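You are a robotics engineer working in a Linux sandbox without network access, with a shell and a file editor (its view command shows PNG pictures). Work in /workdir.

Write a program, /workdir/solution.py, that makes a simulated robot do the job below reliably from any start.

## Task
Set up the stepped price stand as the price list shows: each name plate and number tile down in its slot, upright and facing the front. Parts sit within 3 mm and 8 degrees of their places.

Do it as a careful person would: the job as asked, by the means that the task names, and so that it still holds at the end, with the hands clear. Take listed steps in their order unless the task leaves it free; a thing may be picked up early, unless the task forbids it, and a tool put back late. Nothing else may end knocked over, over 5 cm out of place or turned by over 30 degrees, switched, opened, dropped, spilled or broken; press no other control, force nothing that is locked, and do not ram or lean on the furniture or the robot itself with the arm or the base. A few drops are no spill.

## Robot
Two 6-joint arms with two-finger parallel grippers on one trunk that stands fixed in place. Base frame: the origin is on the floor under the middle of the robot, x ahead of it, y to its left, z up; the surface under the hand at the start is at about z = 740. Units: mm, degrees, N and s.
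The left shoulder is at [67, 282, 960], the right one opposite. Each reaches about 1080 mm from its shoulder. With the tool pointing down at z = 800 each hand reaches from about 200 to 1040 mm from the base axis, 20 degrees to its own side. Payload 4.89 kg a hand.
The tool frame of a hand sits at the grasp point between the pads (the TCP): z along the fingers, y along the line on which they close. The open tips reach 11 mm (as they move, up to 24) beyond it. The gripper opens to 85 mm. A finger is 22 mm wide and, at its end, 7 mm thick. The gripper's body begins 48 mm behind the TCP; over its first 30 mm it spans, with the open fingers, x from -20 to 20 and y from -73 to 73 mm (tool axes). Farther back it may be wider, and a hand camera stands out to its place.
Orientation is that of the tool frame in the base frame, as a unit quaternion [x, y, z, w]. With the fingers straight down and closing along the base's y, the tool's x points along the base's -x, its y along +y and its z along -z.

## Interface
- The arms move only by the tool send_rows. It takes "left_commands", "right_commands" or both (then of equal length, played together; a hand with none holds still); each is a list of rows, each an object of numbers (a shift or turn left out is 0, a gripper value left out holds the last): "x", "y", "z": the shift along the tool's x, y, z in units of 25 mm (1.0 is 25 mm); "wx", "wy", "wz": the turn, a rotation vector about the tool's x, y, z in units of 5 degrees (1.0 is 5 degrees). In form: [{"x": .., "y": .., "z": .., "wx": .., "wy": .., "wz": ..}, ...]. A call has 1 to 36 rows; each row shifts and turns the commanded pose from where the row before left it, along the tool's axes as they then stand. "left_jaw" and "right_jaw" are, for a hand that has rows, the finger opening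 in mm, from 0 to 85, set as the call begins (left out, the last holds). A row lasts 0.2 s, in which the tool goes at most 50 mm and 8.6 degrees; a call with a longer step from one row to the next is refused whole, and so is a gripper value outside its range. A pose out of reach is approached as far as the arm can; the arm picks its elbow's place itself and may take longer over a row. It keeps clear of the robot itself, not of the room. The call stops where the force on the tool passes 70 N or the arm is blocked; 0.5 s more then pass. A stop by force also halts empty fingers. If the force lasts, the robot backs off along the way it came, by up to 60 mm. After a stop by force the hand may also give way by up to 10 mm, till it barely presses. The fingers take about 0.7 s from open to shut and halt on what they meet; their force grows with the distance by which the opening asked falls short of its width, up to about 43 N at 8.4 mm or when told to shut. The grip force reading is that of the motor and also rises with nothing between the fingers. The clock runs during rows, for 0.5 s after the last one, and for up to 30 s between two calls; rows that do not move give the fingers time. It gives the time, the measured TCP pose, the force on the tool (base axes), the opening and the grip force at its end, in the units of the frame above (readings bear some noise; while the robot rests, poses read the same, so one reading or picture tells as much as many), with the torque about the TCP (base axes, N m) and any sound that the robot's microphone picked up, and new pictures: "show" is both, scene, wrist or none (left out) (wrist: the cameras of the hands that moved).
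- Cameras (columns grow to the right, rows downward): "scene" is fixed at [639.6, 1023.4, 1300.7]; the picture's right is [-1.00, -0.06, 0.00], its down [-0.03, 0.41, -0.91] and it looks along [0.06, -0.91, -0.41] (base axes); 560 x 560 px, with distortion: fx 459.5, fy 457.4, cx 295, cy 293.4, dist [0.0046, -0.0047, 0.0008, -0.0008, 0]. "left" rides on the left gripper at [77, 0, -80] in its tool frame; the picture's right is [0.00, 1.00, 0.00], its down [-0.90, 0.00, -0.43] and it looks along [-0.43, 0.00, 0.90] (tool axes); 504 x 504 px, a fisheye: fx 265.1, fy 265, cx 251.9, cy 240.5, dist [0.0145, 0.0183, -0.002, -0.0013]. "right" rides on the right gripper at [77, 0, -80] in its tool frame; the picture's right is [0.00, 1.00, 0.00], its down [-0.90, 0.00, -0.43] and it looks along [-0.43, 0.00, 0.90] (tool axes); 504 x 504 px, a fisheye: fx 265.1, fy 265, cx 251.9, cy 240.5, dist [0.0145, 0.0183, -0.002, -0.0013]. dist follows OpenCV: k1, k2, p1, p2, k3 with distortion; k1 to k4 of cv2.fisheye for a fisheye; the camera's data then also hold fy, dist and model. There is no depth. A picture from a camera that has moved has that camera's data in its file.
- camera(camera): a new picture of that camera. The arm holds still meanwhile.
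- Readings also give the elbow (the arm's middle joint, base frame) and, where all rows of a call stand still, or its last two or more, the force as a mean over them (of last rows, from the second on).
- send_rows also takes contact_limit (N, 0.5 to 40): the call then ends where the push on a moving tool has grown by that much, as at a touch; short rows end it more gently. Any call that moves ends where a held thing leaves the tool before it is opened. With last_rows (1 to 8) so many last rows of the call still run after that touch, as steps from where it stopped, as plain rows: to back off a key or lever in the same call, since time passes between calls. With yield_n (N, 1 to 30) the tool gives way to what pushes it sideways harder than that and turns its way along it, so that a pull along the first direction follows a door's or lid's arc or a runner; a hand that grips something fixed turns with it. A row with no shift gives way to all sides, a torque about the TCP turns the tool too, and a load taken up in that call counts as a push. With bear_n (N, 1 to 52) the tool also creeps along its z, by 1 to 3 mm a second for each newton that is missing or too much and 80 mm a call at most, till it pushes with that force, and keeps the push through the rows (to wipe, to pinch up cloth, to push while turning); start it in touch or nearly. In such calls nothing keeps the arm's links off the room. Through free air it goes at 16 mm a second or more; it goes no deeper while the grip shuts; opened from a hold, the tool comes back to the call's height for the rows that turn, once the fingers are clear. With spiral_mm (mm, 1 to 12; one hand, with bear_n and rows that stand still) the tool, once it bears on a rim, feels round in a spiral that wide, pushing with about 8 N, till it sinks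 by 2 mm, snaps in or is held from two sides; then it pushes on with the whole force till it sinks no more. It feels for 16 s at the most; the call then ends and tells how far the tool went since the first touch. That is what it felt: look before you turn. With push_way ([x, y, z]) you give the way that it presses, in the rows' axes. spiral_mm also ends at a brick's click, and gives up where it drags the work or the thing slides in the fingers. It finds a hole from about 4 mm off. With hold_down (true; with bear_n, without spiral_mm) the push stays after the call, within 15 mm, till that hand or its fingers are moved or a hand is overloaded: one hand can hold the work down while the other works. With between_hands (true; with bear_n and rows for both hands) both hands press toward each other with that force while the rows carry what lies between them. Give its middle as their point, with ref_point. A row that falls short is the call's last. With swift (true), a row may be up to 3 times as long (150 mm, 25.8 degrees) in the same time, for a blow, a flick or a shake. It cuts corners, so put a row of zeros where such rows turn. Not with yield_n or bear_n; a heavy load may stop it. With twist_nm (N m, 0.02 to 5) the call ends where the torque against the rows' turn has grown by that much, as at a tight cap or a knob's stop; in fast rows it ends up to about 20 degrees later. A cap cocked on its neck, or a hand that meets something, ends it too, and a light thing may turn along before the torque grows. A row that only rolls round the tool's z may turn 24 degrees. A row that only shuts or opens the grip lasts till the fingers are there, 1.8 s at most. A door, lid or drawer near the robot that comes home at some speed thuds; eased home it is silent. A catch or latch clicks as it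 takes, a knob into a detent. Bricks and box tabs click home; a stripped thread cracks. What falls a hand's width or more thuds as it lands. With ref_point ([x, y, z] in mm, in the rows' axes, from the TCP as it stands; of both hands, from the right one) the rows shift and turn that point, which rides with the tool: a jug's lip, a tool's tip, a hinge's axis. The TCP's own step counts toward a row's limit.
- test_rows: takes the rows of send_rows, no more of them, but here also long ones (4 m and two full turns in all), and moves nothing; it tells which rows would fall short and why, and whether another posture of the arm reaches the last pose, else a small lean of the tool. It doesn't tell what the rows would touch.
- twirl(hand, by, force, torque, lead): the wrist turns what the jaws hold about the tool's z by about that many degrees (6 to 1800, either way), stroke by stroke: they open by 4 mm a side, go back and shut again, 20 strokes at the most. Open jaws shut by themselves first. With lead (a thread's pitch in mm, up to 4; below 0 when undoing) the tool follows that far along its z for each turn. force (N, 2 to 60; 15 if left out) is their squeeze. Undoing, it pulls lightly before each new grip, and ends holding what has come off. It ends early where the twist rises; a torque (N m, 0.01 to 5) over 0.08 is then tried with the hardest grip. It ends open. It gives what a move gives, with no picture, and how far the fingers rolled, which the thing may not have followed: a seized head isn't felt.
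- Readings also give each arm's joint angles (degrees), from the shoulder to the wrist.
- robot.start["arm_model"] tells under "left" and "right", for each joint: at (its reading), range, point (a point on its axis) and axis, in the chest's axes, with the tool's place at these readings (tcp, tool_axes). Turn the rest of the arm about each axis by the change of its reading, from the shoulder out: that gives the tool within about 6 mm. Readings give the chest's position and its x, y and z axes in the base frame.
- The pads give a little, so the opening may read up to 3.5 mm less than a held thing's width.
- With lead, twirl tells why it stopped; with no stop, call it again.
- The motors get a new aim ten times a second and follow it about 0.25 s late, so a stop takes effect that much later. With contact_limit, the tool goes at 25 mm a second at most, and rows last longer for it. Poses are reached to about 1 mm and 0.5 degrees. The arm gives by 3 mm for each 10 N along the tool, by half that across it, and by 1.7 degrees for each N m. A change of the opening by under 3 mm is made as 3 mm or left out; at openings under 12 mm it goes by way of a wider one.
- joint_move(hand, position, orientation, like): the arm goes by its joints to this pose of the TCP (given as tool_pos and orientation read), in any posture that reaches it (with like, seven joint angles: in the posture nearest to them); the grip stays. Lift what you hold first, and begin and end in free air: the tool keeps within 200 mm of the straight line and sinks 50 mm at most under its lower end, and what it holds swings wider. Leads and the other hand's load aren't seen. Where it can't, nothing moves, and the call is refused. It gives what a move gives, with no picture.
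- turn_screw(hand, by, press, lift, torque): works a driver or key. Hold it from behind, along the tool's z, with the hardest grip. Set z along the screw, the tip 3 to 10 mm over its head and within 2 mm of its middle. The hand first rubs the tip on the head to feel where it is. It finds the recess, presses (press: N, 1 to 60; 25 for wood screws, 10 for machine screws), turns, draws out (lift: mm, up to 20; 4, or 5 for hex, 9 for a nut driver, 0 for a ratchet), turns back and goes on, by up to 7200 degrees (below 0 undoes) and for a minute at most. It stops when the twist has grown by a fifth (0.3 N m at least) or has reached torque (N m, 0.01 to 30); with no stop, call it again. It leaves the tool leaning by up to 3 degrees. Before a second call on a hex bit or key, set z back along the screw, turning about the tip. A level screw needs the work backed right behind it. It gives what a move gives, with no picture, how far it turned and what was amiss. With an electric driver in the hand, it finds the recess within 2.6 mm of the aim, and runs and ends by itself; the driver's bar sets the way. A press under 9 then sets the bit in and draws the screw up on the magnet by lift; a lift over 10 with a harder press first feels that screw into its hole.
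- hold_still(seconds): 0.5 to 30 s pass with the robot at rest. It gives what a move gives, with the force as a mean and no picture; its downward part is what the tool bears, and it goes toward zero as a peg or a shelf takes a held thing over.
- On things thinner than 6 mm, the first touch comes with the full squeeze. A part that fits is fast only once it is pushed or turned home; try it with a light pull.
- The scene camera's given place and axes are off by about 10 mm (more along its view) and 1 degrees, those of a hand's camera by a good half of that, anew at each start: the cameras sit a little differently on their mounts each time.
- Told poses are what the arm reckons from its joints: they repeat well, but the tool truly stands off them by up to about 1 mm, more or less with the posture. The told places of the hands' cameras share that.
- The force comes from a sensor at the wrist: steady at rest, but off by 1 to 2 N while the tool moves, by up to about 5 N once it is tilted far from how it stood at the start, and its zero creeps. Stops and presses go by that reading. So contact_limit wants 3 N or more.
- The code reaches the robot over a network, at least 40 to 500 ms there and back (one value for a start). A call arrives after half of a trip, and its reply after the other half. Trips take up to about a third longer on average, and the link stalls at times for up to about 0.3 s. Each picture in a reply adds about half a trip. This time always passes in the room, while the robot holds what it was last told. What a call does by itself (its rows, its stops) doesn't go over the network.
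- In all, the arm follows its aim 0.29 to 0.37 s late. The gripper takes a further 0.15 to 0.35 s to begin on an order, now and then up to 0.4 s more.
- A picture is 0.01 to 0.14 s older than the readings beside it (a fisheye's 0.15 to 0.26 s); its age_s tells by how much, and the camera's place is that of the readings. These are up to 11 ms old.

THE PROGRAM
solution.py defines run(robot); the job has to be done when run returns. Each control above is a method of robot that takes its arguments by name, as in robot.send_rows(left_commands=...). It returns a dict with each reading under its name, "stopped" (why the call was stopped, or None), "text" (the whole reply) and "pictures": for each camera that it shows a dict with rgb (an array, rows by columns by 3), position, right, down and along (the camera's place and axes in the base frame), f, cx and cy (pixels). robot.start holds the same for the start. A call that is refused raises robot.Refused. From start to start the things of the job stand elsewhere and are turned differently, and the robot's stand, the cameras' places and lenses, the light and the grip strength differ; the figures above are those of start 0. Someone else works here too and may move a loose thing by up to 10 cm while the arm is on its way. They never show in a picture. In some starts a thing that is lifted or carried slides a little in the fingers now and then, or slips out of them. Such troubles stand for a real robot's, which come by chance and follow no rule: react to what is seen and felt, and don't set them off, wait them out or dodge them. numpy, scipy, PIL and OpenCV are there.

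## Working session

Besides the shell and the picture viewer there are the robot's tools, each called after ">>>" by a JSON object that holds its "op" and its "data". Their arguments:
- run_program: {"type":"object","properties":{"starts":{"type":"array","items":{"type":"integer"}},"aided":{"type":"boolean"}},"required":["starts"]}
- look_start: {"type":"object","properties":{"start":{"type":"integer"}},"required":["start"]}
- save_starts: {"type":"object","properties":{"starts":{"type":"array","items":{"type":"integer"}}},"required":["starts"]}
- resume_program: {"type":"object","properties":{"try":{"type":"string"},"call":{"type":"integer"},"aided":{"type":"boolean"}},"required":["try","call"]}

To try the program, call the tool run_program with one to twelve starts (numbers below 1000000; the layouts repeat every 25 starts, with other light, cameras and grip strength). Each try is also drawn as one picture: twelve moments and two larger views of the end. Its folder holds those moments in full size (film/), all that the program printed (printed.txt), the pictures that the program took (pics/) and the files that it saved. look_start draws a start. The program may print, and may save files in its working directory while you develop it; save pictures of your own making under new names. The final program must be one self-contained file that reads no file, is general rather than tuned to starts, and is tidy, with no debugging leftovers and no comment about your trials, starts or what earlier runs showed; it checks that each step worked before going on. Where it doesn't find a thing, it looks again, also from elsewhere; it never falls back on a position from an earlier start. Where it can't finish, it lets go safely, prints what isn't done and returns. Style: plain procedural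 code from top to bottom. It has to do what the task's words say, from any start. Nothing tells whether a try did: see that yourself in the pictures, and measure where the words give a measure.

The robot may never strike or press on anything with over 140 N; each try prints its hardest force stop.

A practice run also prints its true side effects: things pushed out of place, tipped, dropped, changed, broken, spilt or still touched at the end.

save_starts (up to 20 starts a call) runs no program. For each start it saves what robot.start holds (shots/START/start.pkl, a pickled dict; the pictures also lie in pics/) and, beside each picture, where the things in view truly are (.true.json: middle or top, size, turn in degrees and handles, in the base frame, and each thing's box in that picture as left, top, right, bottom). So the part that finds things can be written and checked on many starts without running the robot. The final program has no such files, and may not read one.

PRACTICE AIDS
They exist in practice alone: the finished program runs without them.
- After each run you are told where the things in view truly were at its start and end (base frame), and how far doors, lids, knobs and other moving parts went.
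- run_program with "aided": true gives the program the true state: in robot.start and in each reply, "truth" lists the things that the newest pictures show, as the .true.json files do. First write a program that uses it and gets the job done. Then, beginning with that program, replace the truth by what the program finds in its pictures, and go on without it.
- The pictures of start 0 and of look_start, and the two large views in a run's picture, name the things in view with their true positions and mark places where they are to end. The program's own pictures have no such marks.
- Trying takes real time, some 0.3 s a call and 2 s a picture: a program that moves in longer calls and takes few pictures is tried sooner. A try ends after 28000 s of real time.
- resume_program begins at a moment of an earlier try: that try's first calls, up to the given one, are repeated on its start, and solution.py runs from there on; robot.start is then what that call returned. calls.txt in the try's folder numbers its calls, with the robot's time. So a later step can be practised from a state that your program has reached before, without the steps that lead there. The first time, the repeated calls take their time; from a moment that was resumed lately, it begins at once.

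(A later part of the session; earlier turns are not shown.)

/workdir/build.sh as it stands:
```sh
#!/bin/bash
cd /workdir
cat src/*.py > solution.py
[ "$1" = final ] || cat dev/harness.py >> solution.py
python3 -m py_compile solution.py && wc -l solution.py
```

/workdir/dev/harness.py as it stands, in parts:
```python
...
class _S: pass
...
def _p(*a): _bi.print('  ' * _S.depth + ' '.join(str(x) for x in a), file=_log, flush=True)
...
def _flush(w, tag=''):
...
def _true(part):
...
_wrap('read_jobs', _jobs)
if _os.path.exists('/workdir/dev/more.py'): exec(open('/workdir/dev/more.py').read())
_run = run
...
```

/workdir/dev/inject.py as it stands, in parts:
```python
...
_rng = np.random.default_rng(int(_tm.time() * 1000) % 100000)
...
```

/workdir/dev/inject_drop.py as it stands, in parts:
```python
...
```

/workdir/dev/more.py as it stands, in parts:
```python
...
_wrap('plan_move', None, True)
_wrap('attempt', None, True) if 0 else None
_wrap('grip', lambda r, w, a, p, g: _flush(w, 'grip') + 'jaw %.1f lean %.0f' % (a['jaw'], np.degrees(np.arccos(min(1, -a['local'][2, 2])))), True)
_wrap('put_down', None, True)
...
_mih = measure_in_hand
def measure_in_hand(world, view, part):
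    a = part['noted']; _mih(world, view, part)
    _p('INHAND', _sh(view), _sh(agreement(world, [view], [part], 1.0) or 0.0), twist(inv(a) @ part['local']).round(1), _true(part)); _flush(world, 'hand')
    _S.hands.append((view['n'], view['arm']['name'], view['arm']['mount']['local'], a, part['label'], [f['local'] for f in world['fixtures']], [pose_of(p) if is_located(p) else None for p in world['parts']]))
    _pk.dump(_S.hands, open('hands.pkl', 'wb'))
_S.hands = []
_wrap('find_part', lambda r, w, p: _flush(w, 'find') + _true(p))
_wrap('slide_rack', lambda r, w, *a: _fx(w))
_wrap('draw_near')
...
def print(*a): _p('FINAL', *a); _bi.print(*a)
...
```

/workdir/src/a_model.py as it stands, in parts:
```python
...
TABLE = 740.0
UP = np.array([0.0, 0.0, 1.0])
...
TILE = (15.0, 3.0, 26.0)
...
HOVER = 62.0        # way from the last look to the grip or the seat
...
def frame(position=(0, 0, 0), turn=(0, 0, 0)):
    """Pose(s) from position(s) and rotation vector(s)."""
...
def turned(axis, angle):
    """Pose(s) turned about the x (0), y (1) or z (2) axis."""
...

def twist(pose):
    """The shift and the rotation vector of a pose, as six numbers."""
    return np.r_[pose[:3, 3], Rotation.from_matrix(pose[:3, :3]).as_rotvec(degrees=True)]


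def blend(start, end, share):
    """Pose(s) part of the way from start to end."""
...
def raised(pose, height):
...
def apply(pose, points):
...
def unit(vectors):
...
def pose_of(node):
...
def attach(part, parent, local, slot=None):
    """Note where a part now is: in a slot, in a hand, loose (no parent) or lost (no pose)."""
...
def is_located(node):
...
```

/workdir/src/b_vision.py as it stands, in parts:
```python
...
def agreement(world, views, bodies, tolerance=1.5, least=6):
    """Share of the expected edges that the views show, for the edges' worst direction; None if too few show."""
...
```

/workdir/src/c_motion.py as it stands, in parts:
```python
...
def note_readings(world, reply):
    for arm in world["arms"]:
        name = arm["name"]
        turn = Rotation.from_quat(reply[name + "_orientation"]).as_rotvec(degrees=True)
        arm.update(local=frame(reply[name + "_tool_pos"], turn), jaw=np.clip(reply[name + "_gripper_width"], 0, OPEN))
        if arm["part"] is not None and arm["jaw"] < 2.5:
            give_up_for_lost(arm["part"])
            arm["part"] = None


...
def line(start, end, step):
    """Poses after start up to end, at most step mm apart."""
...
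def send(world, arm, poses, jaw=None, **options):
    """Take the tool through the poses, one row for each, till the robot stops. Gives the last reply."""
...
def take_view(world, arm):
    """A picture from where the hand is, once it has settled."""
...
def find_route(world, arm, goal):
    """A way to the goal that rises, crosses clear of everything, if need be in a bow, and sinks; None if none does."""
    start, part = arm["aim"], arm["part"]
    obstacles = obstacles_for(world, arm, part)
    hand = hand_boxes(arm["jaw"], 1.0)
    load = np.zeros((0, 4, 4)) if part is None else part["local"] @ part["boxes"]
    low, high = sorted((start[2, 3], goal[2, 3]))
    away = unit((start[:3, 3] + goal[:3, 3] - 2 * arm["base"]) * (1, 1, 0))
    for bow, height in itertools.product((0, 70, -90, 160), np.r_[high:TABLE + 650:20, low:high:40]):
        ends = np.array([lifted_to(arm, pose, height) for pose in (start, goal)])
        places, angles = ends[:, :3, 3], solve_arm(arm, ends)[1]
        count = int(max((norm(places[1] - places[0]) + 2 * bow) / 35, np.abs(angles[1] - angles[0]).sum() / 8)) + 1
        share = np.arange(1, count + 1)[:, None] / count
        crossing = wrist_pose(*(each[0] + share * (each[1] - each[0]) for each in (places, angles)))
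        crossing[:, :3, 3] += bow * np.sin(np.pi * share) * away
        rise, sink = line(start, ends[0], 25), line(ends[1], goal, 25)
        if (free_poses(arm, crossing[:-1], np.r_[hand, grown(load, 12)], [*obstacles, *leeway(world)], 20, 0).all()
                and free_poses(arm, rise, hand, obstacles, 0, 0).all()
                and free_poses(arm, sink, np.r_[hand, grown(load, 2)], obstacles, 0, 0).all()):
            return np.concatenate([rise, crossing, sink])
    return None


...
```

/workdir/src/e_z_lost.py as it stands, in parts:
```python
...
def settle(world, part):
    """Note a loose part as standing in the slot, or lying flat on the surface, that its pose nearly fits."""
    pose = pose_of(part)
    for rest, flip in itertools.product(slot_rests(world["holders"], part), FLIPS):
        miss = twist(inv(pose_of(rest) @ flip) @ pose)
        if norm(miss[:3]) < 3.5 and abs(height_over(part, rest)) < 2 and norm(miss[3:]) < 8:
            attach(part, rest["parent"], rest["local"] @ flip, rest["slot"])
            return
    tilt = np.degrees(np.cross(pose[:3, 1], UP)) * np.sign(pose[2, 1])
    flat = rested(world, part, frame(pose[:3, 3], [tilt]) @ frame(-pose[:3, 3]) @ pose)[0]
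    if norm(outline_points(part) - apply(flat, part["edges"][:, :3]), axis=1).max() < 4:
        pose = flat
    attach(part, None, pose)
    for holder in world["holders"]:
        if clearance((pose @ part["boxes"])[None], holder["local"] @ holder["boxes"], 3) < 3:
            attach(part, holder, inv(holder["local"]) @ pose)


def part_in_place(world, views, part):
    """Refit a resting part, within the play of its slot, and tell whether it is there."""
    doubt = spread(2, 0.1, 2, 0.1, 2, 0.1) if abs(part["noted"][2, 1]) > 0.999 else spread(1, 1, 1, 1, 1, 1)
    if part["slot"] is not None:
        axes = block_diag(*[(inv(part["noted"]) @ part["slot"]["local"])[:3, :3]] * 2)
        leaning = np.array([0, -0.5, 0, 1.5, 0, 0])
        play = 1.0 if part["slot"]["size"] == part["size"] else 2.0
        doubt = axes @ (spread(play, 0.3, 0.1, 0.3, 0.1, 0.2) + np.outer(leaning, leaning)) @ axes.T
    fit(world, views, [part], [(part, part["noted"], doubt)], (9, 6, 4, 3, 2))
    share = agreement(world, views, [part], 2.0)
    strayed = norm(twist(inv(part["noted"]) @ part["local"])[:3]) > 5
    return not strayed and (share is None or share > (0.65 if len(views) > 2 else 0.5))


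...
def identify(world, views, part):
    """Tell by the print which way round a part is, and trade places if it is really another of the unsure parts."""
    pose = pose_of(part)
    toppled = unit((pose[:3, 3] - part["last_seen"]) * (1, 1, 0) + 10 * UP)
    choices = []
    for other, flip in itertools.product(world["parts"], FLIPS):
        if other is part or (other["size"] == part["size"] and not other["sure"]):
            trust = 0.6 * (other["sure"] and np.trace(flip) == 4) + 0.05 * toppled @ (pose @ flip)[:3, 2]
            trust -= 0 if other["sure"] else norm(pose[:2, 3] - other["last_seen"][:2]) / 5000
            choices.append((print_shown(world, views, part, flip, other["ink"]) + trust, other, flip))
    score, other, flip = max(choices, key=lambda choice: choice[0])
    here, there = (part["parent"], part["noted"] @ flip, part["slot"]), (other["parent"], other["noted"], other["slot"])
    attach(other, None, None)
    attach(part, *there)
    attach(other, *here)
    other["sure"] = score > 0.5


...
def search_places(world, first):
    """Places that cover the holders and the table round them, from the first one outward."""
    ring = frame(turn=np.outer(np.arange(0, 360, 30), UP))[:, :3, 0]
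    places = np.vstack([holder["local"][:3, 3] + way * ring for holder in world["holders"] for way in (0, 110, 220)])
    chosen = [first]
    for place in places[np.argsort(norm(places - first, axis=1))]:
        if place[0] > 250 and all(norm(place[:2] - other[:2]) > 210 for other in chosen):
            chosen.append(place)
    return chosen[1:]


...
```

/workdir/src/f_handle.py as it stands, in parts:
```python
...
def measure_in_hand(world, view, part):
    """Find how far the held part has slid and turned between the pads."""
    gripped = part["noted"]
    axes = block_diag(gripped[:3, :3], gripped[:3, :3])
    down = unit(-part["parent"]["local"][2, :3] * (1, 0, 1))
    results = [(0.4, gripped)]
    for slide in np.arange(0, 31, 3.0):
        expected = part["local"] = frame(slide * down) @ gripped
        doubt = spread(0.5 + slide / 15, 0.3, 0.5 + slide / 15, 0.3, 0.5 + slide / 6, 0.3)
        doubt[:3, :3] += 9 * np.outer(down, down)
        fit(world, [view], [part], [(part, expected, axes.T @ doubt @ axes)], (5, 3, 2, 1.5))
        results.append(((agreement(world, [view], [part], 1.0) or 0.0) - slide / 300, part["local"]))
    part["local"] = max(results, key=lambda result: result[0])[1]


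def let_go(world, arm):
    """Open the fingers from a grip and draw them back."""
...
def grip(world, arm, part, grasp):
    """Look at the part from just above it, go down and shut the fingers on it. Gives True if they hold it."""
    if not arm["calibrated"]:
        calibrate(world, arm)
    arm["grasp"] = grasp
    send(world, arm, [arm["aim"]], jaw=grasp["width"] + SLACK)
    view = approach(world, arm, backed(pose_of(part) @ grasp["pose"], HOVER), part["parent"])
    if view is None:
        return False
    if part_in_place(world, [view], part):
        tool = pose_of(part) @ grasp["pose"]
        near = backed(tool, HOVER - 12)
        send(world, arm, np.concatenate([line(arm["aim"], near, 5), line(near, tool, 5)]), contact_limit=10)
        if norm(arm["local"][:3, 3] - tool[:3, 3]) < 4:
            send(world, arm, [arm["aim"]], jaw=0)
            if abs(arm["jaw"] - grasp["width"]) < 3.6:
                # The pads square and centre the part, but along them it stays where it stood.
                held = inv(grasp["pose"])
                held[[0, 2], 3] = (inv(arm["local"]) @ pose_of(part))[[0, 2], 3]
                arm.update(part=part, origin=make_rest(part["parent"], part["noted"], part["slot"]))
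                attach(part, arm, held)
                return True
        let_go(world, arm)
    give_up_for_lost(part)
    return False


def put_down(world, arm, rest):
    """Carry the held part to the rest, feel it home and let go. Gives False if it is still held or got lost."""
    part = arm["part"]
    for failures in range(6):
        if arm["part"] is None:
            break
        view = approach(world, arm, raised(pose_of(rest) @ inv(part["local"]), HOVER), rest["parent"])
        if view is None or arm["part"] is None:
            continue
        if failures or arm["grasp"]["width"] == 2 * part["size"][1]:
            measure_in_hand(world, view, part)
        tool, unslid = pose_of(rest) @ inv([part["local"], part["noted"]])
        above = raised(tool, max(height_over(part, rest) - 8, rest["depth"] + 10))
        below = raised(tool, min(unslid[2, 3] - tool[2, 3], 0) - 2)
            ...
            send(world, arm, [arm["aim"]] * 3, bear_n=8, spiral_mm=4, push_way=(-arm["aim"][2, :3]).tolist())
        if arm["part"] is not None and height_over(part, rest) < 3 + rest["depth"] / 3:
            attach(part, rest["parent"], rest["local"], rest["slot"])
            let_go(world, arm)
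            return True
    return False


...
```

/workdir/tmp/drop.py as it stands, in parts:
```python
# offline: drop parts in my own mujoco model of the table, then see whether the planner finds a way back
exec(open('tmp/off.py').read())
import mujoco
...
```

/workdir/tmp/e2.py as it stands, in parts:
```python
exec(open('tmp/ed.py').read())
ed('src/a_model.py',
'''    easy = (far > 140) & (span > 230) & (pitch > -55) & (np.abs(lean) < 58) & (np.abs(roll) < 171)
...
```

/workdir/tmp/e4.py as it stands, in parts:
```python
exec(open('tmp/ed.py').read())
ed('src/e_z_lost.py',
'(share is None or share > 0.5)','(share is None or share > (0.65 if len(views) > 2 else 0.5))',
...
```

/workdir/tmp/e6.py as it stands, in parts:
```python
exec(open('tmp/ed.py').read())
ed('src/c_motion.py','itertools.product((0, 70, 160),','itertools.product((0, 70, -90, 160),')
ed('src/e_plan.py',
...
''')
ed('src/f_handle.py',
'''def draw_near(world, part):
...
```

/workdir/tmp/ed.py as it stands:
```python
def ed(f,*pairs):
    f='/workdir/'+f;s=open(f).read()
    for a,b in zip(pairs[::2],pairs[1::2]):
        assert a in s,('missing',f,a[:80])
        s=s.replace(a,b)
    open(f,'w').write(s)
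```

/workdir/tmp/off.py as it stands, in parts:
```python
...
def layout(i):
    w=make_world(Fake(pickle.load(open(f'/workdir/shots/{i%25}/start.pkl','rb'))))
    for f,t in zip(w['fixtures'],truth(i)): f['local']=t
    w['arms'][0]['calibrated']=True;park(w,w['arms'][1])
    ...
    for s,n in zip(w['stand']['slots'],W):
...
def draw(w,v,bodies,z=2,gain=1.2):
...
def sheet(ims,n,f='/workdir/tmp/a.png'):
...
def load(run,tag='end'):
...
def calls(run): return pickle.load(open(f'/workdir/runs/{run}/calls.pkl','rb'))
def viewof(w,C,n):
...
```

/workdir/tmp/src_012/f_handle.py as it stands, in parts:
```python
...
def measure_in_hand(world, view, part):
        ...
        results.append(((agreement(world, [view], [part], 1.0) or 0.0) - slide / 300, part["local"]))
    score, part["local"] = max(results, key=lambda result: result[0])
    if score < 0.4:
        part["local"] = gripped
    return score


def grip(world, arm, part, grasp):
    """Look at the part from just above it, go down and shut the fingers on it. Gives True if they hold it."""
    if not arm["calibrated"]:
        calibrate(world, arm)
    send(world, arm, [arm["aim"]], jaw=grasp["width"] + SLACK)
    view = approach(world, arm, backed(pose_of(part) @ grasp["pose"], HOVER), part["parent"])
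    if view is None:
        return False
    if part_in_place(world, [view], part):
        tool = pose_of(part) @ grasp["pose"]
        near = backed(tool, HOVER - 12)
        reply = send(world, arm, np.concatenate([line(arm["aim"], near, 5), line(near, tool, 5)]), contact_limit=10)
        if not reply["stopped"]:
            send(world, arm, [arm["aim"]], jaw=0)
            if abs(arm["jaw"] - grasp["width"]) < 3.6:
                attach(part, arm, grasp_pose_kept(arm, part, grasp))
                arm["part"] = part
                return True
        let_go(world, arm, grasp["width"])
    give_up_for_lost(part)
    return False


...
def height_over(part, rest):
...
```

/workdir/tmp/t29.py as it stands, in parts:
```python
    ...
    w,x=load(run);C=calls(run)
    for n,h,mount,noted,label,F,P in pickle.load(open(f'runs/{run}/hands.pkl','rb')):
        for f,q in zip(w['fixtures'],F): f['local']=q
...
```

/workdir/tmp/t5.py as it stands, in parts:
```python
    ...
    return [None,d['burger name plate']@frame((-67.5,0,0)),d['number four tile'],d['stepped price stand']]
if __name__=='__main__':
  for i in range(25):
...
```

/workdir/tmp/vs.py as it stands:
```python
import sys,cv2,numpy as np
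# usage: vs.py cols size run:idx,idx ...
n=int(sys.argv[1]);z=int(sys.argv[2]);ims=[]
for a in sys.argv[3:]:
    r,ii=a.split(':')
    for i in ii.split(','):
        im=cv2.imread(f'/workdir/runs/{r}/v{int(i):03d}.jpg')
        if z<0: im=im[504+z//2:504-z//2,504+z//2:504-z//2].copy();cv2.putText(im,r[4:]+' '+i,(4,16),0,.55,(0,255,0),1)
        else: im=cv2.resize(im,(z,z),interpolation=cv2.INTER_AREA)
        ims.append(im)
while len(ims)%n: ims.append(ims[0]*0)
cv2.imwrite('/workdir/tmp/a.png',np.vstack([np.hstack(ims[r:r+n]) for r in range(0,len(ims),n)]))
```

View /workdir/runs/015_start19/film.png

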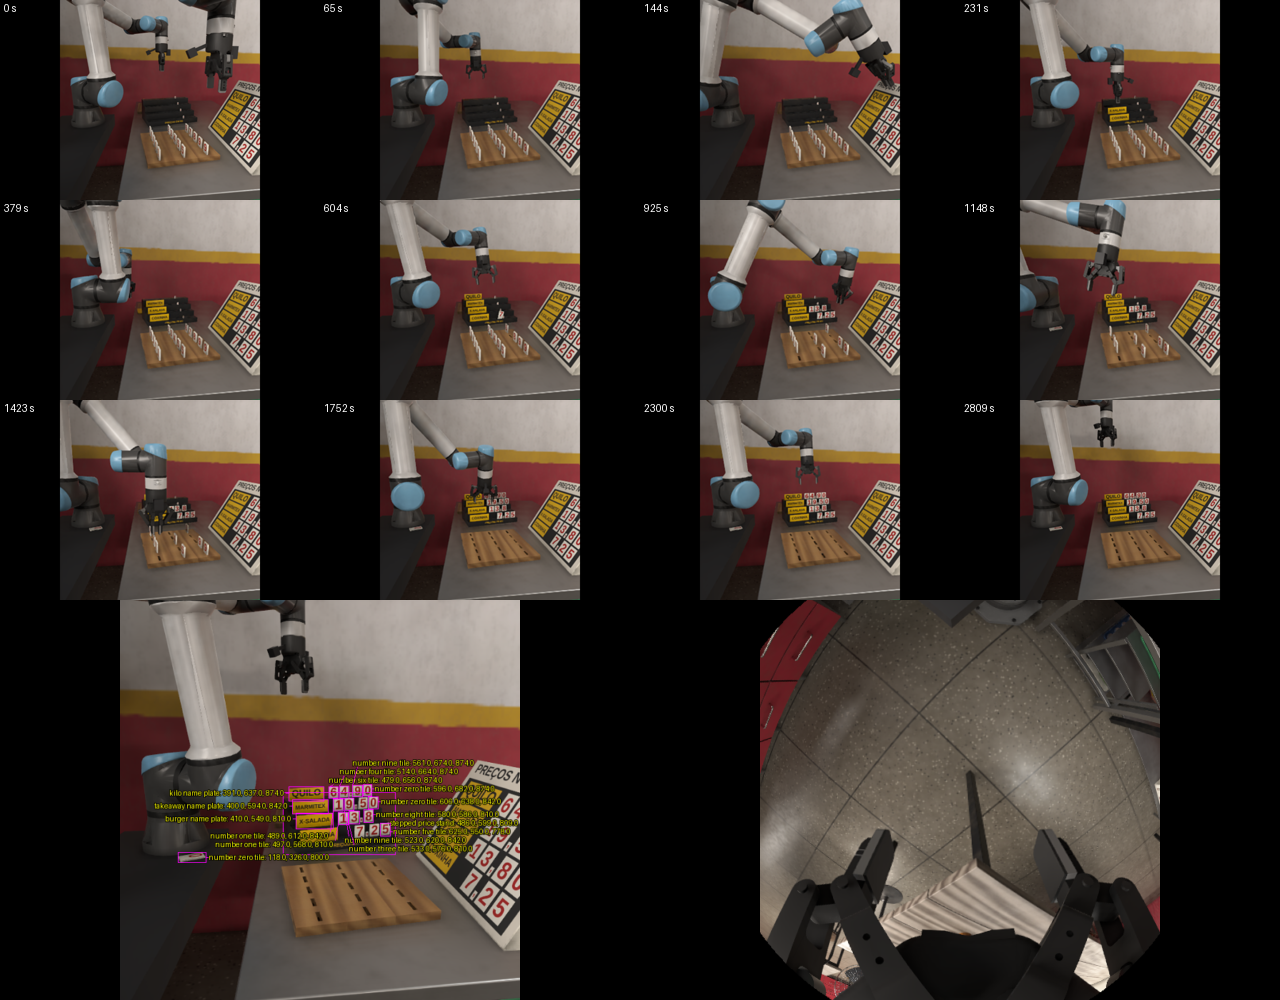

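```bash
cd /workdir && python3 tmp/rec.py '015_start2' '015_start21' | uniq | sed 's/S[0-9]*:\([01]\.[0-9]*\) z[0-9]* [^S]*S/S/' | cut -c1-300
```

```text
== 015_start2
X-SALADA#18 
    l6>stand[0, 0, 0] gT0 INJ pF S89:0.87 z760  plateR [ 2. 0.6 -0.7] 90/90.0 FF[0.00,-1.00,0.00,-1.00] X-SALADA#18 
    l52>plate rack[127, 0, 127] gF11 
    l52>plate rack[127, 0, 127] gT45 pT FF[0.00,-0.96,0.00,-0.98] X-SALADA#18 
    NOPLAN 
    l52>plate rack[69, 69, 69] gT0 draw_near=True 
    l52>plate rack[69, 69, 69] gT45 pT FF[0.00,-1.00,0.00,-1.00] X-SALADA#18 
    l52>plate rack[127, 0, 127] gT45 pT FF[0.00,-0.97,0.00,-0.98] X-SALADA#18 
    l52>plate rack[69, 69, 69] gT45 pT FF[0.00,-1.00,0.00,-1.00] X-SALADA#18 
    l52>plate rack[127, 0, 127] gT45 pT FT[0.68,-0.98,-0.97,-0.99] X-SALADA#18 
    l6>stand[0, 0, 0] gT45 pT set_part=True
QUILO#16 
    r6>stand[0, 0, 0] gT30 INJ !273 pF S295:0.95 z762  plateR [-0. -0.5 0.6] 90/90.0 FF[0.00,-1.00,0.00,-1.00] QUILO#16 
    l52>plate rack[127, 0, 127] gT45 !302drop pF S322:0.92 z761  plateR [ 0.8 0.3 -0.3] 90/90.0 FF[0.00,-1.00,0.00,-1.00] QUILO#16 
    l52>plate rack[127, 0, 127] gT45 pT FT[0.82,-0.97,-0.92,-0.99] QUILO#16 
    r6>stand[0, 0, 0] gT45 H352:0.60[-0.0, -0.1, -0.2, 0.0, -0.0, 0.0][-5.5, -0.2, -0.1]5/0.7 !353 !354sp pT GONE359 S377:1.00 z882  stand [-0.7 0.2 0. ] 9/8.9 FT[0.96,-0.82,-0.74,-1.00] QUILO#16 
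    r6>stand[0, 0, 0] gT24 H384:1.00[1.8, -0.5, -21.1, 0.4, -0.4, -0.3][-0.4, 0.8, -1.1]1/1.0 !385 !386sp pT set_part=True
0#2 
    l6>stand[0, 0, 0] gT0 INJ pF S539:0.85 z761  tileR [-0.7 0.2 0.8] 90/90.0 FT[0.00,-0.77,0.00,0.97] 0#2 !544 !545 nudge=True S556:1.00 z752  tileR [-0.8 -0.7 1.1] 90/88.4 S564:0.86 z752  tileR [-0.7 -0.8 1.1] 90/89.1 FT[0.00,-0.79,0.00,0.97] 0#2 
    l52>plate rack[127, 0, 127] gT32 pT FT[0.00,-0.57,0.00,-0.61] 0#2 
    l6>tile rack[0, 0, 0] gT44 H593:0.73[-0.1, -0.2, 1.5, -0.1, -0.0, 0.1][-5.0, -0.5, -3.2]5/0.2 !594 !595sp pT GONE600 S617:0.95 z770  tileR [-0.8 0.1 -1.3] 65/65.5 FT[0.80,-0.96,-0.73,-1.00] 0#2 
    l6>stand[0, 0, 0] gT36 H629:0.70[0.1, -0.2, -2.4, -0.1, -0.0, -0.1][-1.1, 0.2, 2.1]1/0.1 pT set_part=True
0#0 
    r6>stand[0, 0, 0] gT0 INJ !696 pF S715:0.78 z756  stand [-0. 0.2 0.7] 56/55.5 FT[0.00,-0.76,0.00,0.96] 0#0 
    r30>tile rack[0, 0, 0] gT11 pT 
    r6>stand[0, 0, 0] gT0 pT set_part=True
6#10 
    r6>stand[0, 0, 0] gT0 INJ !761 pF S781:0.87 z761  tileR [-0.2 -0.2 -0.3] 90/90.0 FT[0.00,0.97,0.00,-0.58] 6#10 !787 !788 nudge=True S799:0.90 z752  tileR [0.1 0.8 0. ] 90/91.4 S806:0.78 z752  tileR [0.4 0.4 0.1] 90/90.1 FT[0.00,0.96,0.00,-0.57] 6#10 
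    r52>tile rack[-69, -69, 69] gT24 pT 
    r30>tile rack[0, 0, 0] gT45 pT 
    r6>stand[0, 0, 0] gT1 !849drop pF S867:0.97 z773 slot tileR [0.1 0.6 0.6] 0/179.7 FT[-0.39,-1.00,0.93,-0.75] 6#10 
    r6>stand[0, 0, 0] gT0 pT set_part=True
0#1 
    r6>stand[0, 0, 0] gT1 pT GONE926 set_part=True
== 015_start21
COXINHA#17 
    l6>stand[0, 0, 0] gT0 !46drop pF S64:0.97 z771 slot plateR FT[-0.91,-1.00,0.85,-0.93] COXINHA#17 
    l6>stand[0, 0, 0] GONE66 gF0 S84:0.96 z771 slot plateR FT[-1.00,-0.93,-0.93,0.90] COXINHA#17 
    l6>stand[0, 0, 0] GONE87 gF0 S105:0.98 z771 slot plateR FT[0.91,-0.93,-0.94,-1.00] COXINHA#17 
    l6>stand[0, 0, 0] gT6 H114:1.00[0.2, -0.0, -3.1, 0.1, -0.4, 0.1][0.0]None !115 pT set_part=True
QUILO#16 
    l6>stand[0, 0, 0] gT0 INJ !164 pF S183:1.00 z784  plateR [0.2 0.5 0.5] 180/0.4 FT[-1.00,0.91,-1.00,-0.91] QUILO#16 
    l6>plate rack[-127, 0, 127] gT45 pT FT[0.00,-0.98,0.00,-0.97] QUILO#16 
    l6>stand[0, 0, 0] gT45 pT set_part=True
1#3 
    l6>stand[0, 0, 0] gT0 H280:0.81[-0.4, 0.0, -7.4, 0.0, 0.7, 0.0][0.0, -0.3, -9.1]11/1.0 !281 !282sp H286:0.70[-0.4, -0.1, -7.4, -0.0, 0.6, -0.0][-0.2, -0.1, -8.9]10/0.2 !287 !288sp H292:0.67[0.2, -0.1, -5.3, -0.0, -0.1, -0.0][-0.6, 0.1, -11.1]10/0.7 !293 !294sp H298:0.81[-0.3, 0.1, -7.4, 0.0, 0.7
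    l6>stand[0, 0, 0] gT24 pT set_part=True
9#14 
    l6>stand[0, 0, 0] gT0 H445:1.00[-0.3, -0.0, -26.6, 0.0, 1.9, 0.0][0.4, -0.8, 12.9]12/1.7 !446 !447sp pT GONE452 S469:1.00 z854  stand [0.8 0.3 0.3] 14/14.8 FT[-0.99,-0.72,-0.99,0.96] 9#14 !473 !474 nudge=True S485:0.92 z852  stand [-0.3 0.8 -0. ] 21/158.9 S493:0.95 z852  stand [ 0.2 0.8 -0.1] 21
    l6>stand[0, 0, 0] gT9 pT set_part=True
0#2 
    l6>stand[0, 0, 0] gT0 INJ !595 pF S606:no S614:no S631:0.86 z743  None [0.2 0.1 0.1] 90/90.0 FT[0.00,-0.81,0.00,0.97] 0#2 
    l52>plate rack[-69, 69, -69] gT15 pT 
    l30>plate rack[0, 0, 0] gT45 pT 
    l6>stand[0, 0, 0] gT0 pT set_part=True
```

```bash
cd /workdir && cat > tmp/t31.py <<'EOF'
exec(open('tmp/off.py').read())
def hand(run,N):
    w,x=load(run);C=calls(run)
    for n,h,mount,noted,label,F,P in pickle.load(open(f'runs/{run}/hands.pkl','rb')):
        if N and n not in N: continue
        for f,q in zip(w['fixtures'],F): f['local']=q
        for p,q in zip(w['parts'],P): attach(p,None,q)
        v=viewof(w,C,n);a=v['arm'];a['mount']['local']=mount;p=[p for p in w['parts'] if p['label']==label][0];attach(p,a,noted)
        T=[t for t in C[n][2].get('truth') or [] if sorted(t['size'])==sorted(2*np.array(p['size']))]
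        t=min(T,key=lambda t:norm(t['centre']-pose_of(p)[:3,3]),default=None)
        if t and norm(t['centre']-pose_of(p)[:3,3])>35: t=None
        yield w,v,p,t,C
if __name__=='__main__' and sys.argv[0].endswith('t31.py'):
  ims=[]
  for run,N in eval(sys.argv[1]).items():
    for w,v,p,t,C in hand(run,N):
        measure_in_hand(w,v,p)
        if t: print(run,v['n'],'true in tool',apply(inv(v['local']),np.array([t['centre']]))[0]-p['noted'][:3,3],t['tilt'],'est',p['local'][:3,3]-p['noted'][:3,3])
        im=draw(w,v,[p],3,1.3)[3*150:3*400,3*210:3*290].copy();cv2.putText(im,run[4:]+' %d'%v['n'],(4,16),0,.55,(0,255,0),1);ims.append(im)
  sheet(ims,6)
EOF
python3 tmp/t31.py "{'015_start21':[280,445],'015_start2':[352,384,593],'015_start19':[177]}"
```

```text
015_start21 280 true in tool [-0.43  0.45 16.45] 11 est [-0.42 -0.04  7.35]
015_start21 445 true in tool [ 0.36  1.12 13.35] 12 est [-0.29  0.01 26.61]
015_start2 352 true in tool [ 2.49 -0.05  5.71] 5 est [-0.14 -0.06  0.14]
015_start2 384 true in tool [ 6.94 -0.68 23.45] 1 est [ 7.16  0.48 19.93]
015_start2 593 true in tool [ 2.96 -0.22  4.71] 5 est [ 1.17 -0.24 -0.99]
```

View /workdir/tmp/a.png

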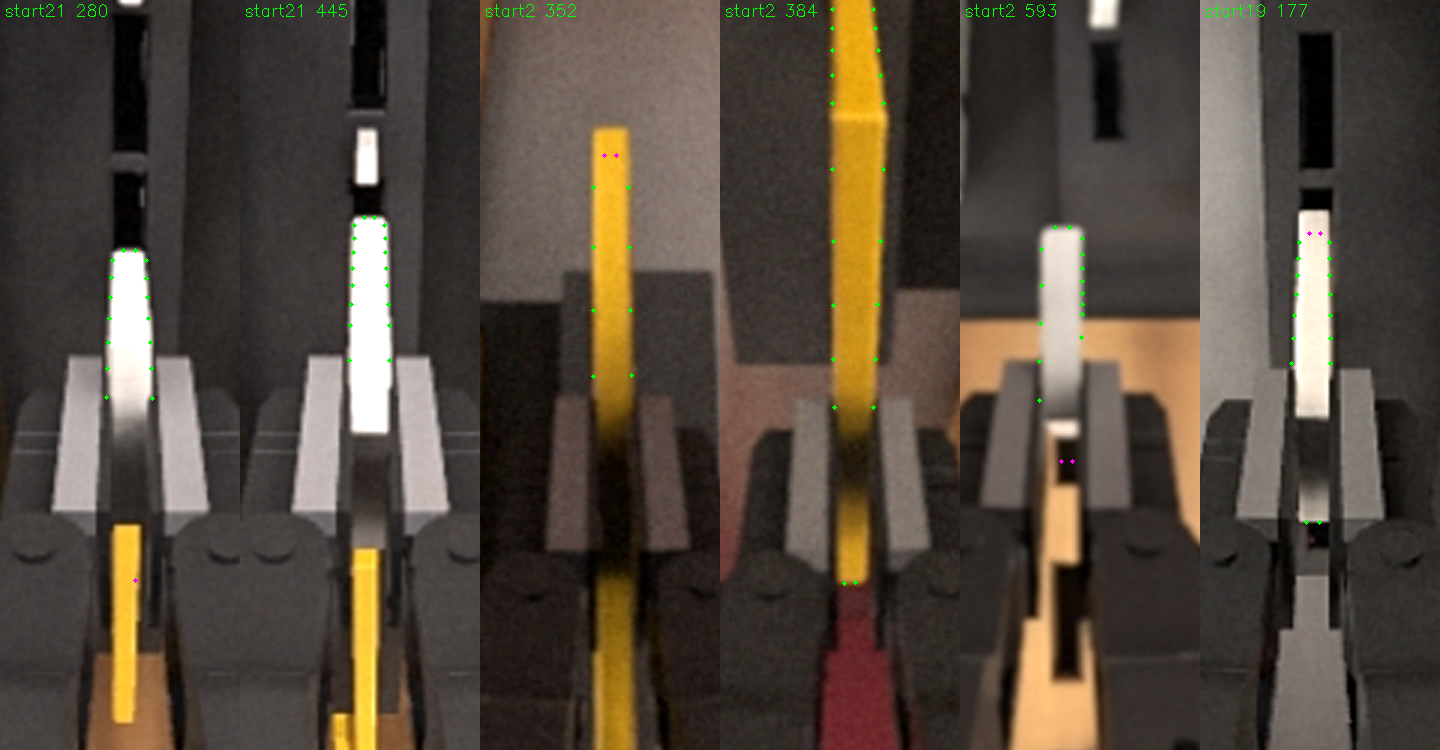

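```bash
cd /workdir && cat > tmp/t32.py <<'EOF'
exec(open('tmp/t31.py').read())
for run in [d[5:] for d in sorted(glob.glob('runs/01[2-5]*'))]:
  try:
    for w,v,p,t,C in hand(run,None):
        if not t or abs(p['noted'][1,1])<.9: continue
        d=t['centre']-pose_of(p)[:3,3];n=v['n'];r=C[n+1][2];h=v['arm']['name']
        if 'contact_limit' not in C[n+1][1]: continue
        z=t['centre'][2]+r[h+'_tool_pos'][2]-v['local'][2,3]
        if norm(d)>3.5: print(run[2:],n,p['name'],d.round(1),t['tilt'],'%.0f'%np.degrees(np.arccos(min(1,pose_of(p)[2,2]))),'stop z %.1f'%z,r[h+'_force'][2])
        elif r['stopped']: print('    plain stop z %.1f'%z,r[h+'_force'][2],end=';')
  except Exception as e: print(run,repr(e)[:80])
EOF
python3 tmp/t32.py | sed 's/    plain stop z/ /g'
```

```text
  842.1 0.5;2_start23 153 tile [ 0.  -0.4 -5.5] 0 0 stop z 810.4 2.9
  772.4 -0.3;  887.7 -1.2;  810.1 -0.3;  842.1 2.1;  874.4 0.1;2_start3 196 tile [  2.1   2.3 -22.2] 6 0 stop z 811.0 11.2
2_start3 393 tile [ 0.7 -0.1 -7.5] 0 0 stop z 871.3 4.3
  824.2 1.0;2_start51 221 tile [ -0.1  -1.7 -24. ] 6 0 stop z 811.2 0.9
2_start51 285 tile [ -0.7  -0.8 -17.1] 1 0 stop z 842.9 6.3
2_start7 268 tile [  1.1  -1.7 -16.9] 1 0 stop z 841.9 2.7
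  888.3 -0.6;3_start3 500 tile [ 0.4  0.5 -4.3] 0 0 stop z 842.5 5.8
3_start4 51 plate [ 0.   0.4 -5.9] 0 0 stop z 778.4 8.0
  874.7 1.1;  897.1 2.1;3_start4 476 tile [ 0.2 -0.7  7.2] 1 0 stop z 890.5 2.1
3_start4 481 tile [-0.1  0.4  5.6] 1 0 stop z 891.7 0.8
3_start4 485 tile [ 1.1 -0.1 30.3] 2 0 stop z 869.4 0.8
  887.7 1.1;  888.1 1.0;  855.8 1.7;  856.0 0.3;  810.8 1.5;  843.1 3.1;  778.6 0.7;  855.9 1.0;  810.4 0.5;  761.9 1.0;  808.5 0.6;  855.3 -2.2;  874.0 0.4;  842.3 -0.3;  772.5 0.4;5_start19 443 tile [-0.5 -0.6 -3.8] 0 0 stop z 841.9 1.1
5_start2 352 plate [ 3.6  4.1 -0.4] 5 1 stop z 880.0 0.5
5_start2 384 plate [ -0.7  -1.3 -22.2] 1 0 stop z 884.2 -0.1
5_start2 593 tile [ 3.2  4.  -1.7] 5 0 stop z 781.6 1.8
  853.2 0.0;5_start21 280 tile [ -0.4   0.5 -16.5] 11 1 stop z 823.3 1.3
5_start21 286 tile [ -0.1   0.5 -16.4] 10 1 stop z 823.3 2.0
5_start21 292 tile [  0.1   0.2 -16.4] 10 1 stop z 822.6 2.0
5_start21 298 tile [ -0.    0.2 -15.7] 11 0 stop z 823.8 1.4
5_start21 304 tile [ -0.1   0.7 -15.4] 10 1 stop z 823.5 1.6
5_start21 310 tile [ -0.2   0.1 -15.2] 11 1 stop z 823.6 0.8
5_start21 314 tile [ -0.4   0.1 -15.4] 12 0 stop z 781.2 1.4
5_start21 317 tile [  0.1   0.3 -15.2] 11 0 stop z 781.4 1.0
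5_start21 320 tile [ -0.1   0.9 -15.3] 12 0 stop z 780.6 0.9
5_start21 323 tile [ -0.    1.2 -15.1] 12 0 stop z 780.9 1.0
5_start21 327 tile [ -0.3   0.6 -14.6] 12 1 stop z 781.0 0.7
5_start21 330 tile [ -0.3   0.5 -14.5] 13 0 stop z 781.1 1.2
5_start21 445 tile [ -0.9  -0.6 -13.7] 12 0 stop z 868.5 1.8
  855.8 0.6;  877.3 1.5;  856.7 0.6;
```

```bash
cd /workdir && cat > tmp/e7.py <<'EOF'
exec(open('tmp/ed.py').read())
ed('src/c_motion.py',
'''    away = unit((start[:3, 3] + goal[:3, 3] - 2 * arm["base"]) * (1, 1, 0))
    for bow, height in itertools.product((0, 70, -90, 160), np.r_[high:TABLE + 650:20, low:high:40]):
''','''    bows = np.vstack([np.zeros(3), 70 * compass(60), 160 * compass(90)])
    detours = itertools.product(bows, np.r_[high:TABLE + 650:20, low:high:60])
    for bow, height in sorted(detours, key=lambda detour: 1.5 * norm(detour[0]) + abs(detour[1] - high)):
''','+ 2 * bow) / 35','+ 2 * norm(bow)) / 35','bow * np.sin(np.pi * share) * away','bow * np.sin(np.pi * share)')
ed('src/a_model.py','''def twist(pose):''','''def compass(step):
    """Level directions all round, step degrees apart."""
    return turned(2, np.arange(0, 360, step))[:, :3, 0]


def twist(pose):''')
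ed('src/e_z_lost.py','''    ring = frame(turn=np.outer(np.arange(0, 360, 30), UP))[:, :3, 0]
    places = np.vstack([holder["local"][:3, 3] + way * ring for holder in world["holders"] for way in (0, 110, 220)])
''','''    places = np.vstack([holder["local"][:3, 3] + radius * compass(30)
                        for holder in world["holders"] for radius in (0, 110, 220)])
''')
ed('src/f_handle.py',
'''    """Find how far the held part has slid and turned between the pads."""''','''    """Fit the held part to the view, which shows it edge on. Gives True if it still sits as it was gripped."""''',
'''    part["local"] = max(results, key=lambda result: result[0])[1]
''','''    score, part["local"] = max(results, key=lambda result: result[0])
    return score > 0.75 and norm(part["local"][:3, 3] - gripped[:3, 3]) < 3


def feel_in_hand(world, part, rest):
    """Touch the slot's rim with the held part, and find the slide and turn that fit both the touch and a view."""
    arm, gripped = part["parent"], part["noted"]
    on_rim = frame(rest["depth"] * UP - 7 * rest["parent"]["local"][:3, 1]) @ pose_of(rest)
    top, bottom = (raised(on_rim @ inv(gripped), height) for height in (HOVER - rest["depth"], -5))
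    way = np.concatenate([line(arm["aim"], top, 4), line(top, bottom, 2.5)])
    touched, tool = send(world, arm, way, contact_limit=5)["stopped"], arm["local"]
    send(world, arm, line(arm["aim"], raised(arm["aim"], 15), 8))
    view = take_view(world, arm)
    if not touched or arm["part"] is None:
        return
    downs = -blend(pose_of(arm["origin"]) @ inv(gripped), tool, np.linspace(0, 1, 3))[:, 2, :3] * (1, 0, 1)
    slips = np.array([(*slide * unit(down), 0, turn, 0) for down in np.unique(downs.round(1), axis=0)
                      for slide in range(32) for turn in range(-16, 17) if abs(turn) <= 1.5 * slide])
    poses = frame(gripped[:3, 3] + slips[:, :3], slips[:, 3:]) @ frame(-gripped[:3, 3]) @ gripped
    poses[:, 1, 3] = part["local"][1, 3]
    lowest = [apply(pose, part["edges"][:, :3])[..., 2].min(-1) for pose in (tool @ poses, raised(on_rim, 0.4))]
    scores = -0.05 * (lowest[0] - lowest[1]) ** 2 - np.abs(slips).sum(1) / 400
    likeliest = np.argsort(-scores)[:150]
    for number in likeliest:
        part["local"] = poses[number]
        scores[number] += np.mean([agreement(world, [view], [part], tolerance) or 0.0 for tolerance in (0.7, 1.5, 3)])
    part["local"] = poses[likeliest[scores[likeliest].argmax()]]
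''',
'''        if failures or arm["grasp"]["width"] == 2 * part["size"][1]:
            measure_in_hand(world, view, part)
''','''        slid = arm["grasp"]["width"] == 2 * part["size"][1] and not measure_in_hand(world, view, part)
        if rest["depth"] and (slid or failures):
            feel_in_hand(world, part, rest)
            if arm["part"] is None:
                break
''',
'''    for failures in range(6):
''','''    failures = 0
    for _ in range(6):
''',
'''        if arm["part"] is not None and height_over(part, rest) < 3 + rest["depth"] / 3:
            attach(part, rest["parent"], rest["local"], rest["slot"])
            let_go(world, arm)
            return True
''','''        # A part that sticks again and again is left standing in the slot's mouth, to be seen and gripped anew.
        enough = max(3 + rest["depth"] / 3, (rest["depth"] - 3) * (failures > 1))
        if arm["part"] is not None and height_over(part, rest) < enough:
            attach(part, rest["parent"], rest["local"], rest["slot"])
            let_go(world, arm)
            return True
        failures += 1
''')
ed('dev/more.py',"a = part['noted']; _mih(world, view, part)","a = part['noted']; r = _mih(world, view, part)",
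"    _pk.dump(_S.hands, open('hands.pkl', 'wb'))\n","    _pk.dump(_S.hands, open('hands.pkl', 'wb'))\n    return r\n_wrap('feel_in_hand', lambda r, w, p, s: _flush(w, 'feel') + ('FELT %s %s' % (twist(inv(p['noted']) @ p['local']).round(1), _true(p)) if is_located(p) else ''), True)\n",
"\n_wrap('attempt', None, True) if 0 else None","")
EOF
python3 tmp/e7.py; sed -n '/^def put_down/,/^def free_hand/p' src/f_handle.py
```

```text
def put_down(world, arm, rest):
    """Carry the held part to the rest, feel it home and let go. Gives False if it is still held or got lost."""
    part = arm["part"]
    failures = 0
    for _ in range(6):
        if arm["part"] is None:
            break
        view = approach(world, arm, raised(pose_of(rest) @ inv(part["local"]), HOVER), rest["parent"])
        if view is None or arm["part"] is None:
            continue
        slid = arm["grasp"]["width"] == 2 * part["size"][1] and not measure_in_hand(world, view, part)
        if rest["depth"] and (slid or failures):
            feel_in_hand(world, part, rest)
            if arm["part"] is None:
                break
        tool, unslid = pose_of(rest) @ inv([part["local"], part["noted"]])
        above = raised(tool, max(height_over(part, rest) - 8, rest["depth"] + 10))
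        below = raised(tool, min(unslid[2, 3] - tool[2, 3], 0) - 2)
        send(world, arm, np.concatenate([line(arm["aim"], above, 4), line(above, below, 4)]), contact_limit=12)
        if arm["part"] is not None and rest["depth"] and 4 < height_over(part, rest) < rest["depth"] + 8:
            send(world, arm, [arm["aim"]] * 3, bear_n=8, spiral_mm=4, push_way=(-arm["aim"][2, :3]).tolist())
        # A part that sticks again and again is left standing in the slot's mouth, to be seen and gripped anew.
        enough = max(3 + rest["depth"] / 3, (rest["depth"] - 3) * (failures > 1))
        if arm["part"] is not None and height_over(part, rest) < enough:
            attach(part, rest["parent"], rest["local"], rest["slot"])
            let_go(world, arm)
            return True
        failures += 1
    return False


def free_hand(world, arm):
```

```bash
cd /workdir && grep -E "SEEK (55|56|64|84|105) |part_in_place  \[view(66|87|108)\]|INHAND view114|call 115 " runs/015_start21/log.txt | cut -c1-200; grep -E "view926" runs/015_start2/log.txt | cut -c1-200; python3 tmp/vs.py 3 -480 015_start21:66,87 015_start2:926
```

```text
    SEEK 56 True [438.4 939.4 771.   -4.6   4.3 -85.6] 0.96 slot plate rack 
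    SEEK 64 True [ 438.4  939.4  771.  -119.6 -129.1    6.5] 0.97 slot plate rack 
    < part_in_place  [view66] COXINHA#17  = False 0.40 [ 0.4  0.3 -0.  -0.9]  t=221 cpu=0.0
    SEEK 84 True [438.5 939.5 771.    4.3   4.7  94.3] 0.96 slot plate rack 
    < part_in_place  [view87] COXINHA#17  = False 0.45 [ 0.  0. -0. -0.]  t=298 cpu=0.0
    SEEK 105 True [439.1 939.6 771.2  -4.8   4.4 -85.5] 0.98 slot plate rack 
    INHAND view114 1.00 [ 0.2 -0.  -3.1  0.1 -0.4  0.1] 
    ! call 115  stopped in row 17 (left hand): the force on the tool changed by as muc  [439.6, 617.3, 797.9] [-0.1, 0.4, 0.3] 6.0
  < look_at  arr(4, 3) [-89.35  87.42 140.  ]  = view926 right stray [-10.  -2.   4.] lean 16 t=2777 cpu=0.2
  HOLD view926 True [959] tile rack far  = None [959] plate rack far  = None [959] stand far  = 0.92
  < part_in_place  [view926] 0#1  = False 0.37 [-0.3 -0.2 -0.   0.4] TRUE-est [-0.3  0.4 -0.3] tilt 0/0.6 t=2777 cpu=0.0
```

View /workdir/tmp/a.png

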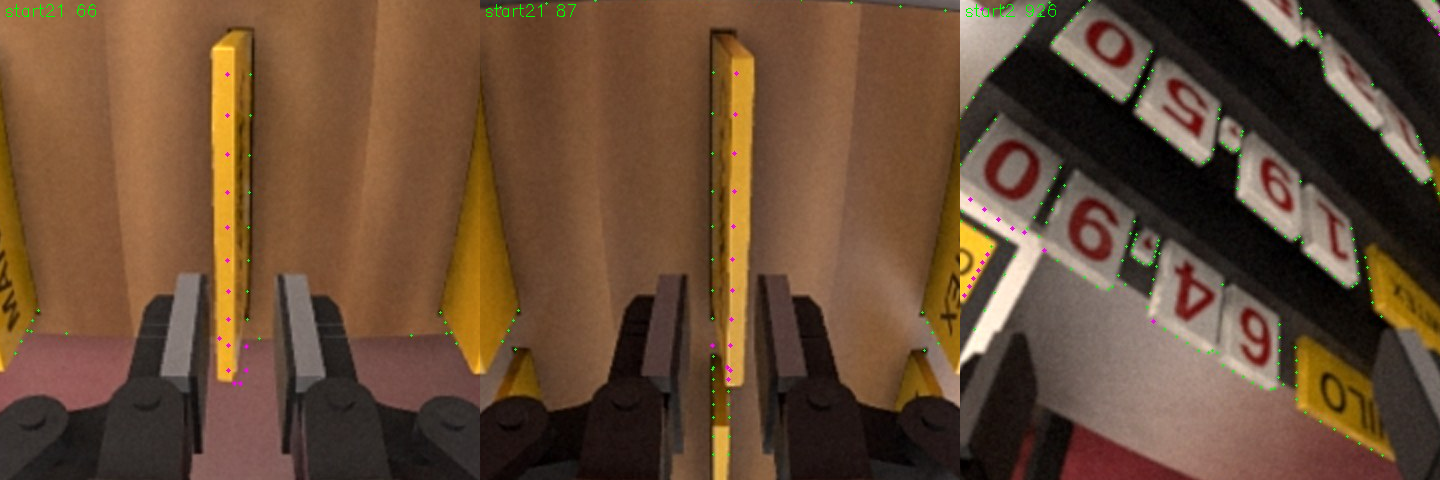

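```bash
cd /workdir && python3 - <<'EOF'
exec(open('tmp/ed.py').read())
ed('src/e_z_lost.py','leaning = np.array([0, -0.5, 0, 1.5, 0, 0])','leaning = np.array([0, -1.0, 0, 3.0, 0, 0])',
'''    attach(other, *here)
    other["sure"] = score > 0.5''','''    attach(other, *here)
    other.update(local=fitted @ flip, sure=score > 0.5)''',
'''    pose = pose_of(part)
    toppled''','''    pose, fitted = pose_of(part), part["local"]
    toppled''')
open('dev/inject_slide.py','w').write('''
_gr = grip
def grip(world, arm, part, grasp):
    import sys
    if grasp['width'] != 6 or sys._getframe(1).f_code.co_name == 'slide_rack' or _rng.random() > _SLIDE: return _gr(world, arm, part, grasp)
    held = inv(grasp['pose']); s = _rng.uniform(3, 16); t = _rng.uniform(-1, 1) * min(12, s) * (1 if part['size'] == TILE else .8)
    down = unit(-(pose_of(part) @ grasp['pose'])[2, :3] * (1, 0, 1))
    real = frame(held[:3, 3] + s * down, (0, t, 0)) @ frame(-held[:3, 3]) @ held
    r = _gr(world, arm, part, dict(grasp, pose=inv(real)))
    if r:
        send(world, arm, line(arm['aim'], raised(arm['aim'], 30), 12))
        arm['grasp'] = grasp; _p('FAKESLIDE', twist(inv(held) @ real).round(1))
        if arm['part'] is not None: attach(part, arm, held)
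    return r and arm['part'] is not None
''')
EOF
(echo "_CHANCE=.07;_NEAR=.75;_NUDGE=0;_SLIDE=.45"; cat dev/inject_drop.py dev/inject_slide.py) > dev/inject.py; ./build.sh
```

```text
1793 solution.py
```

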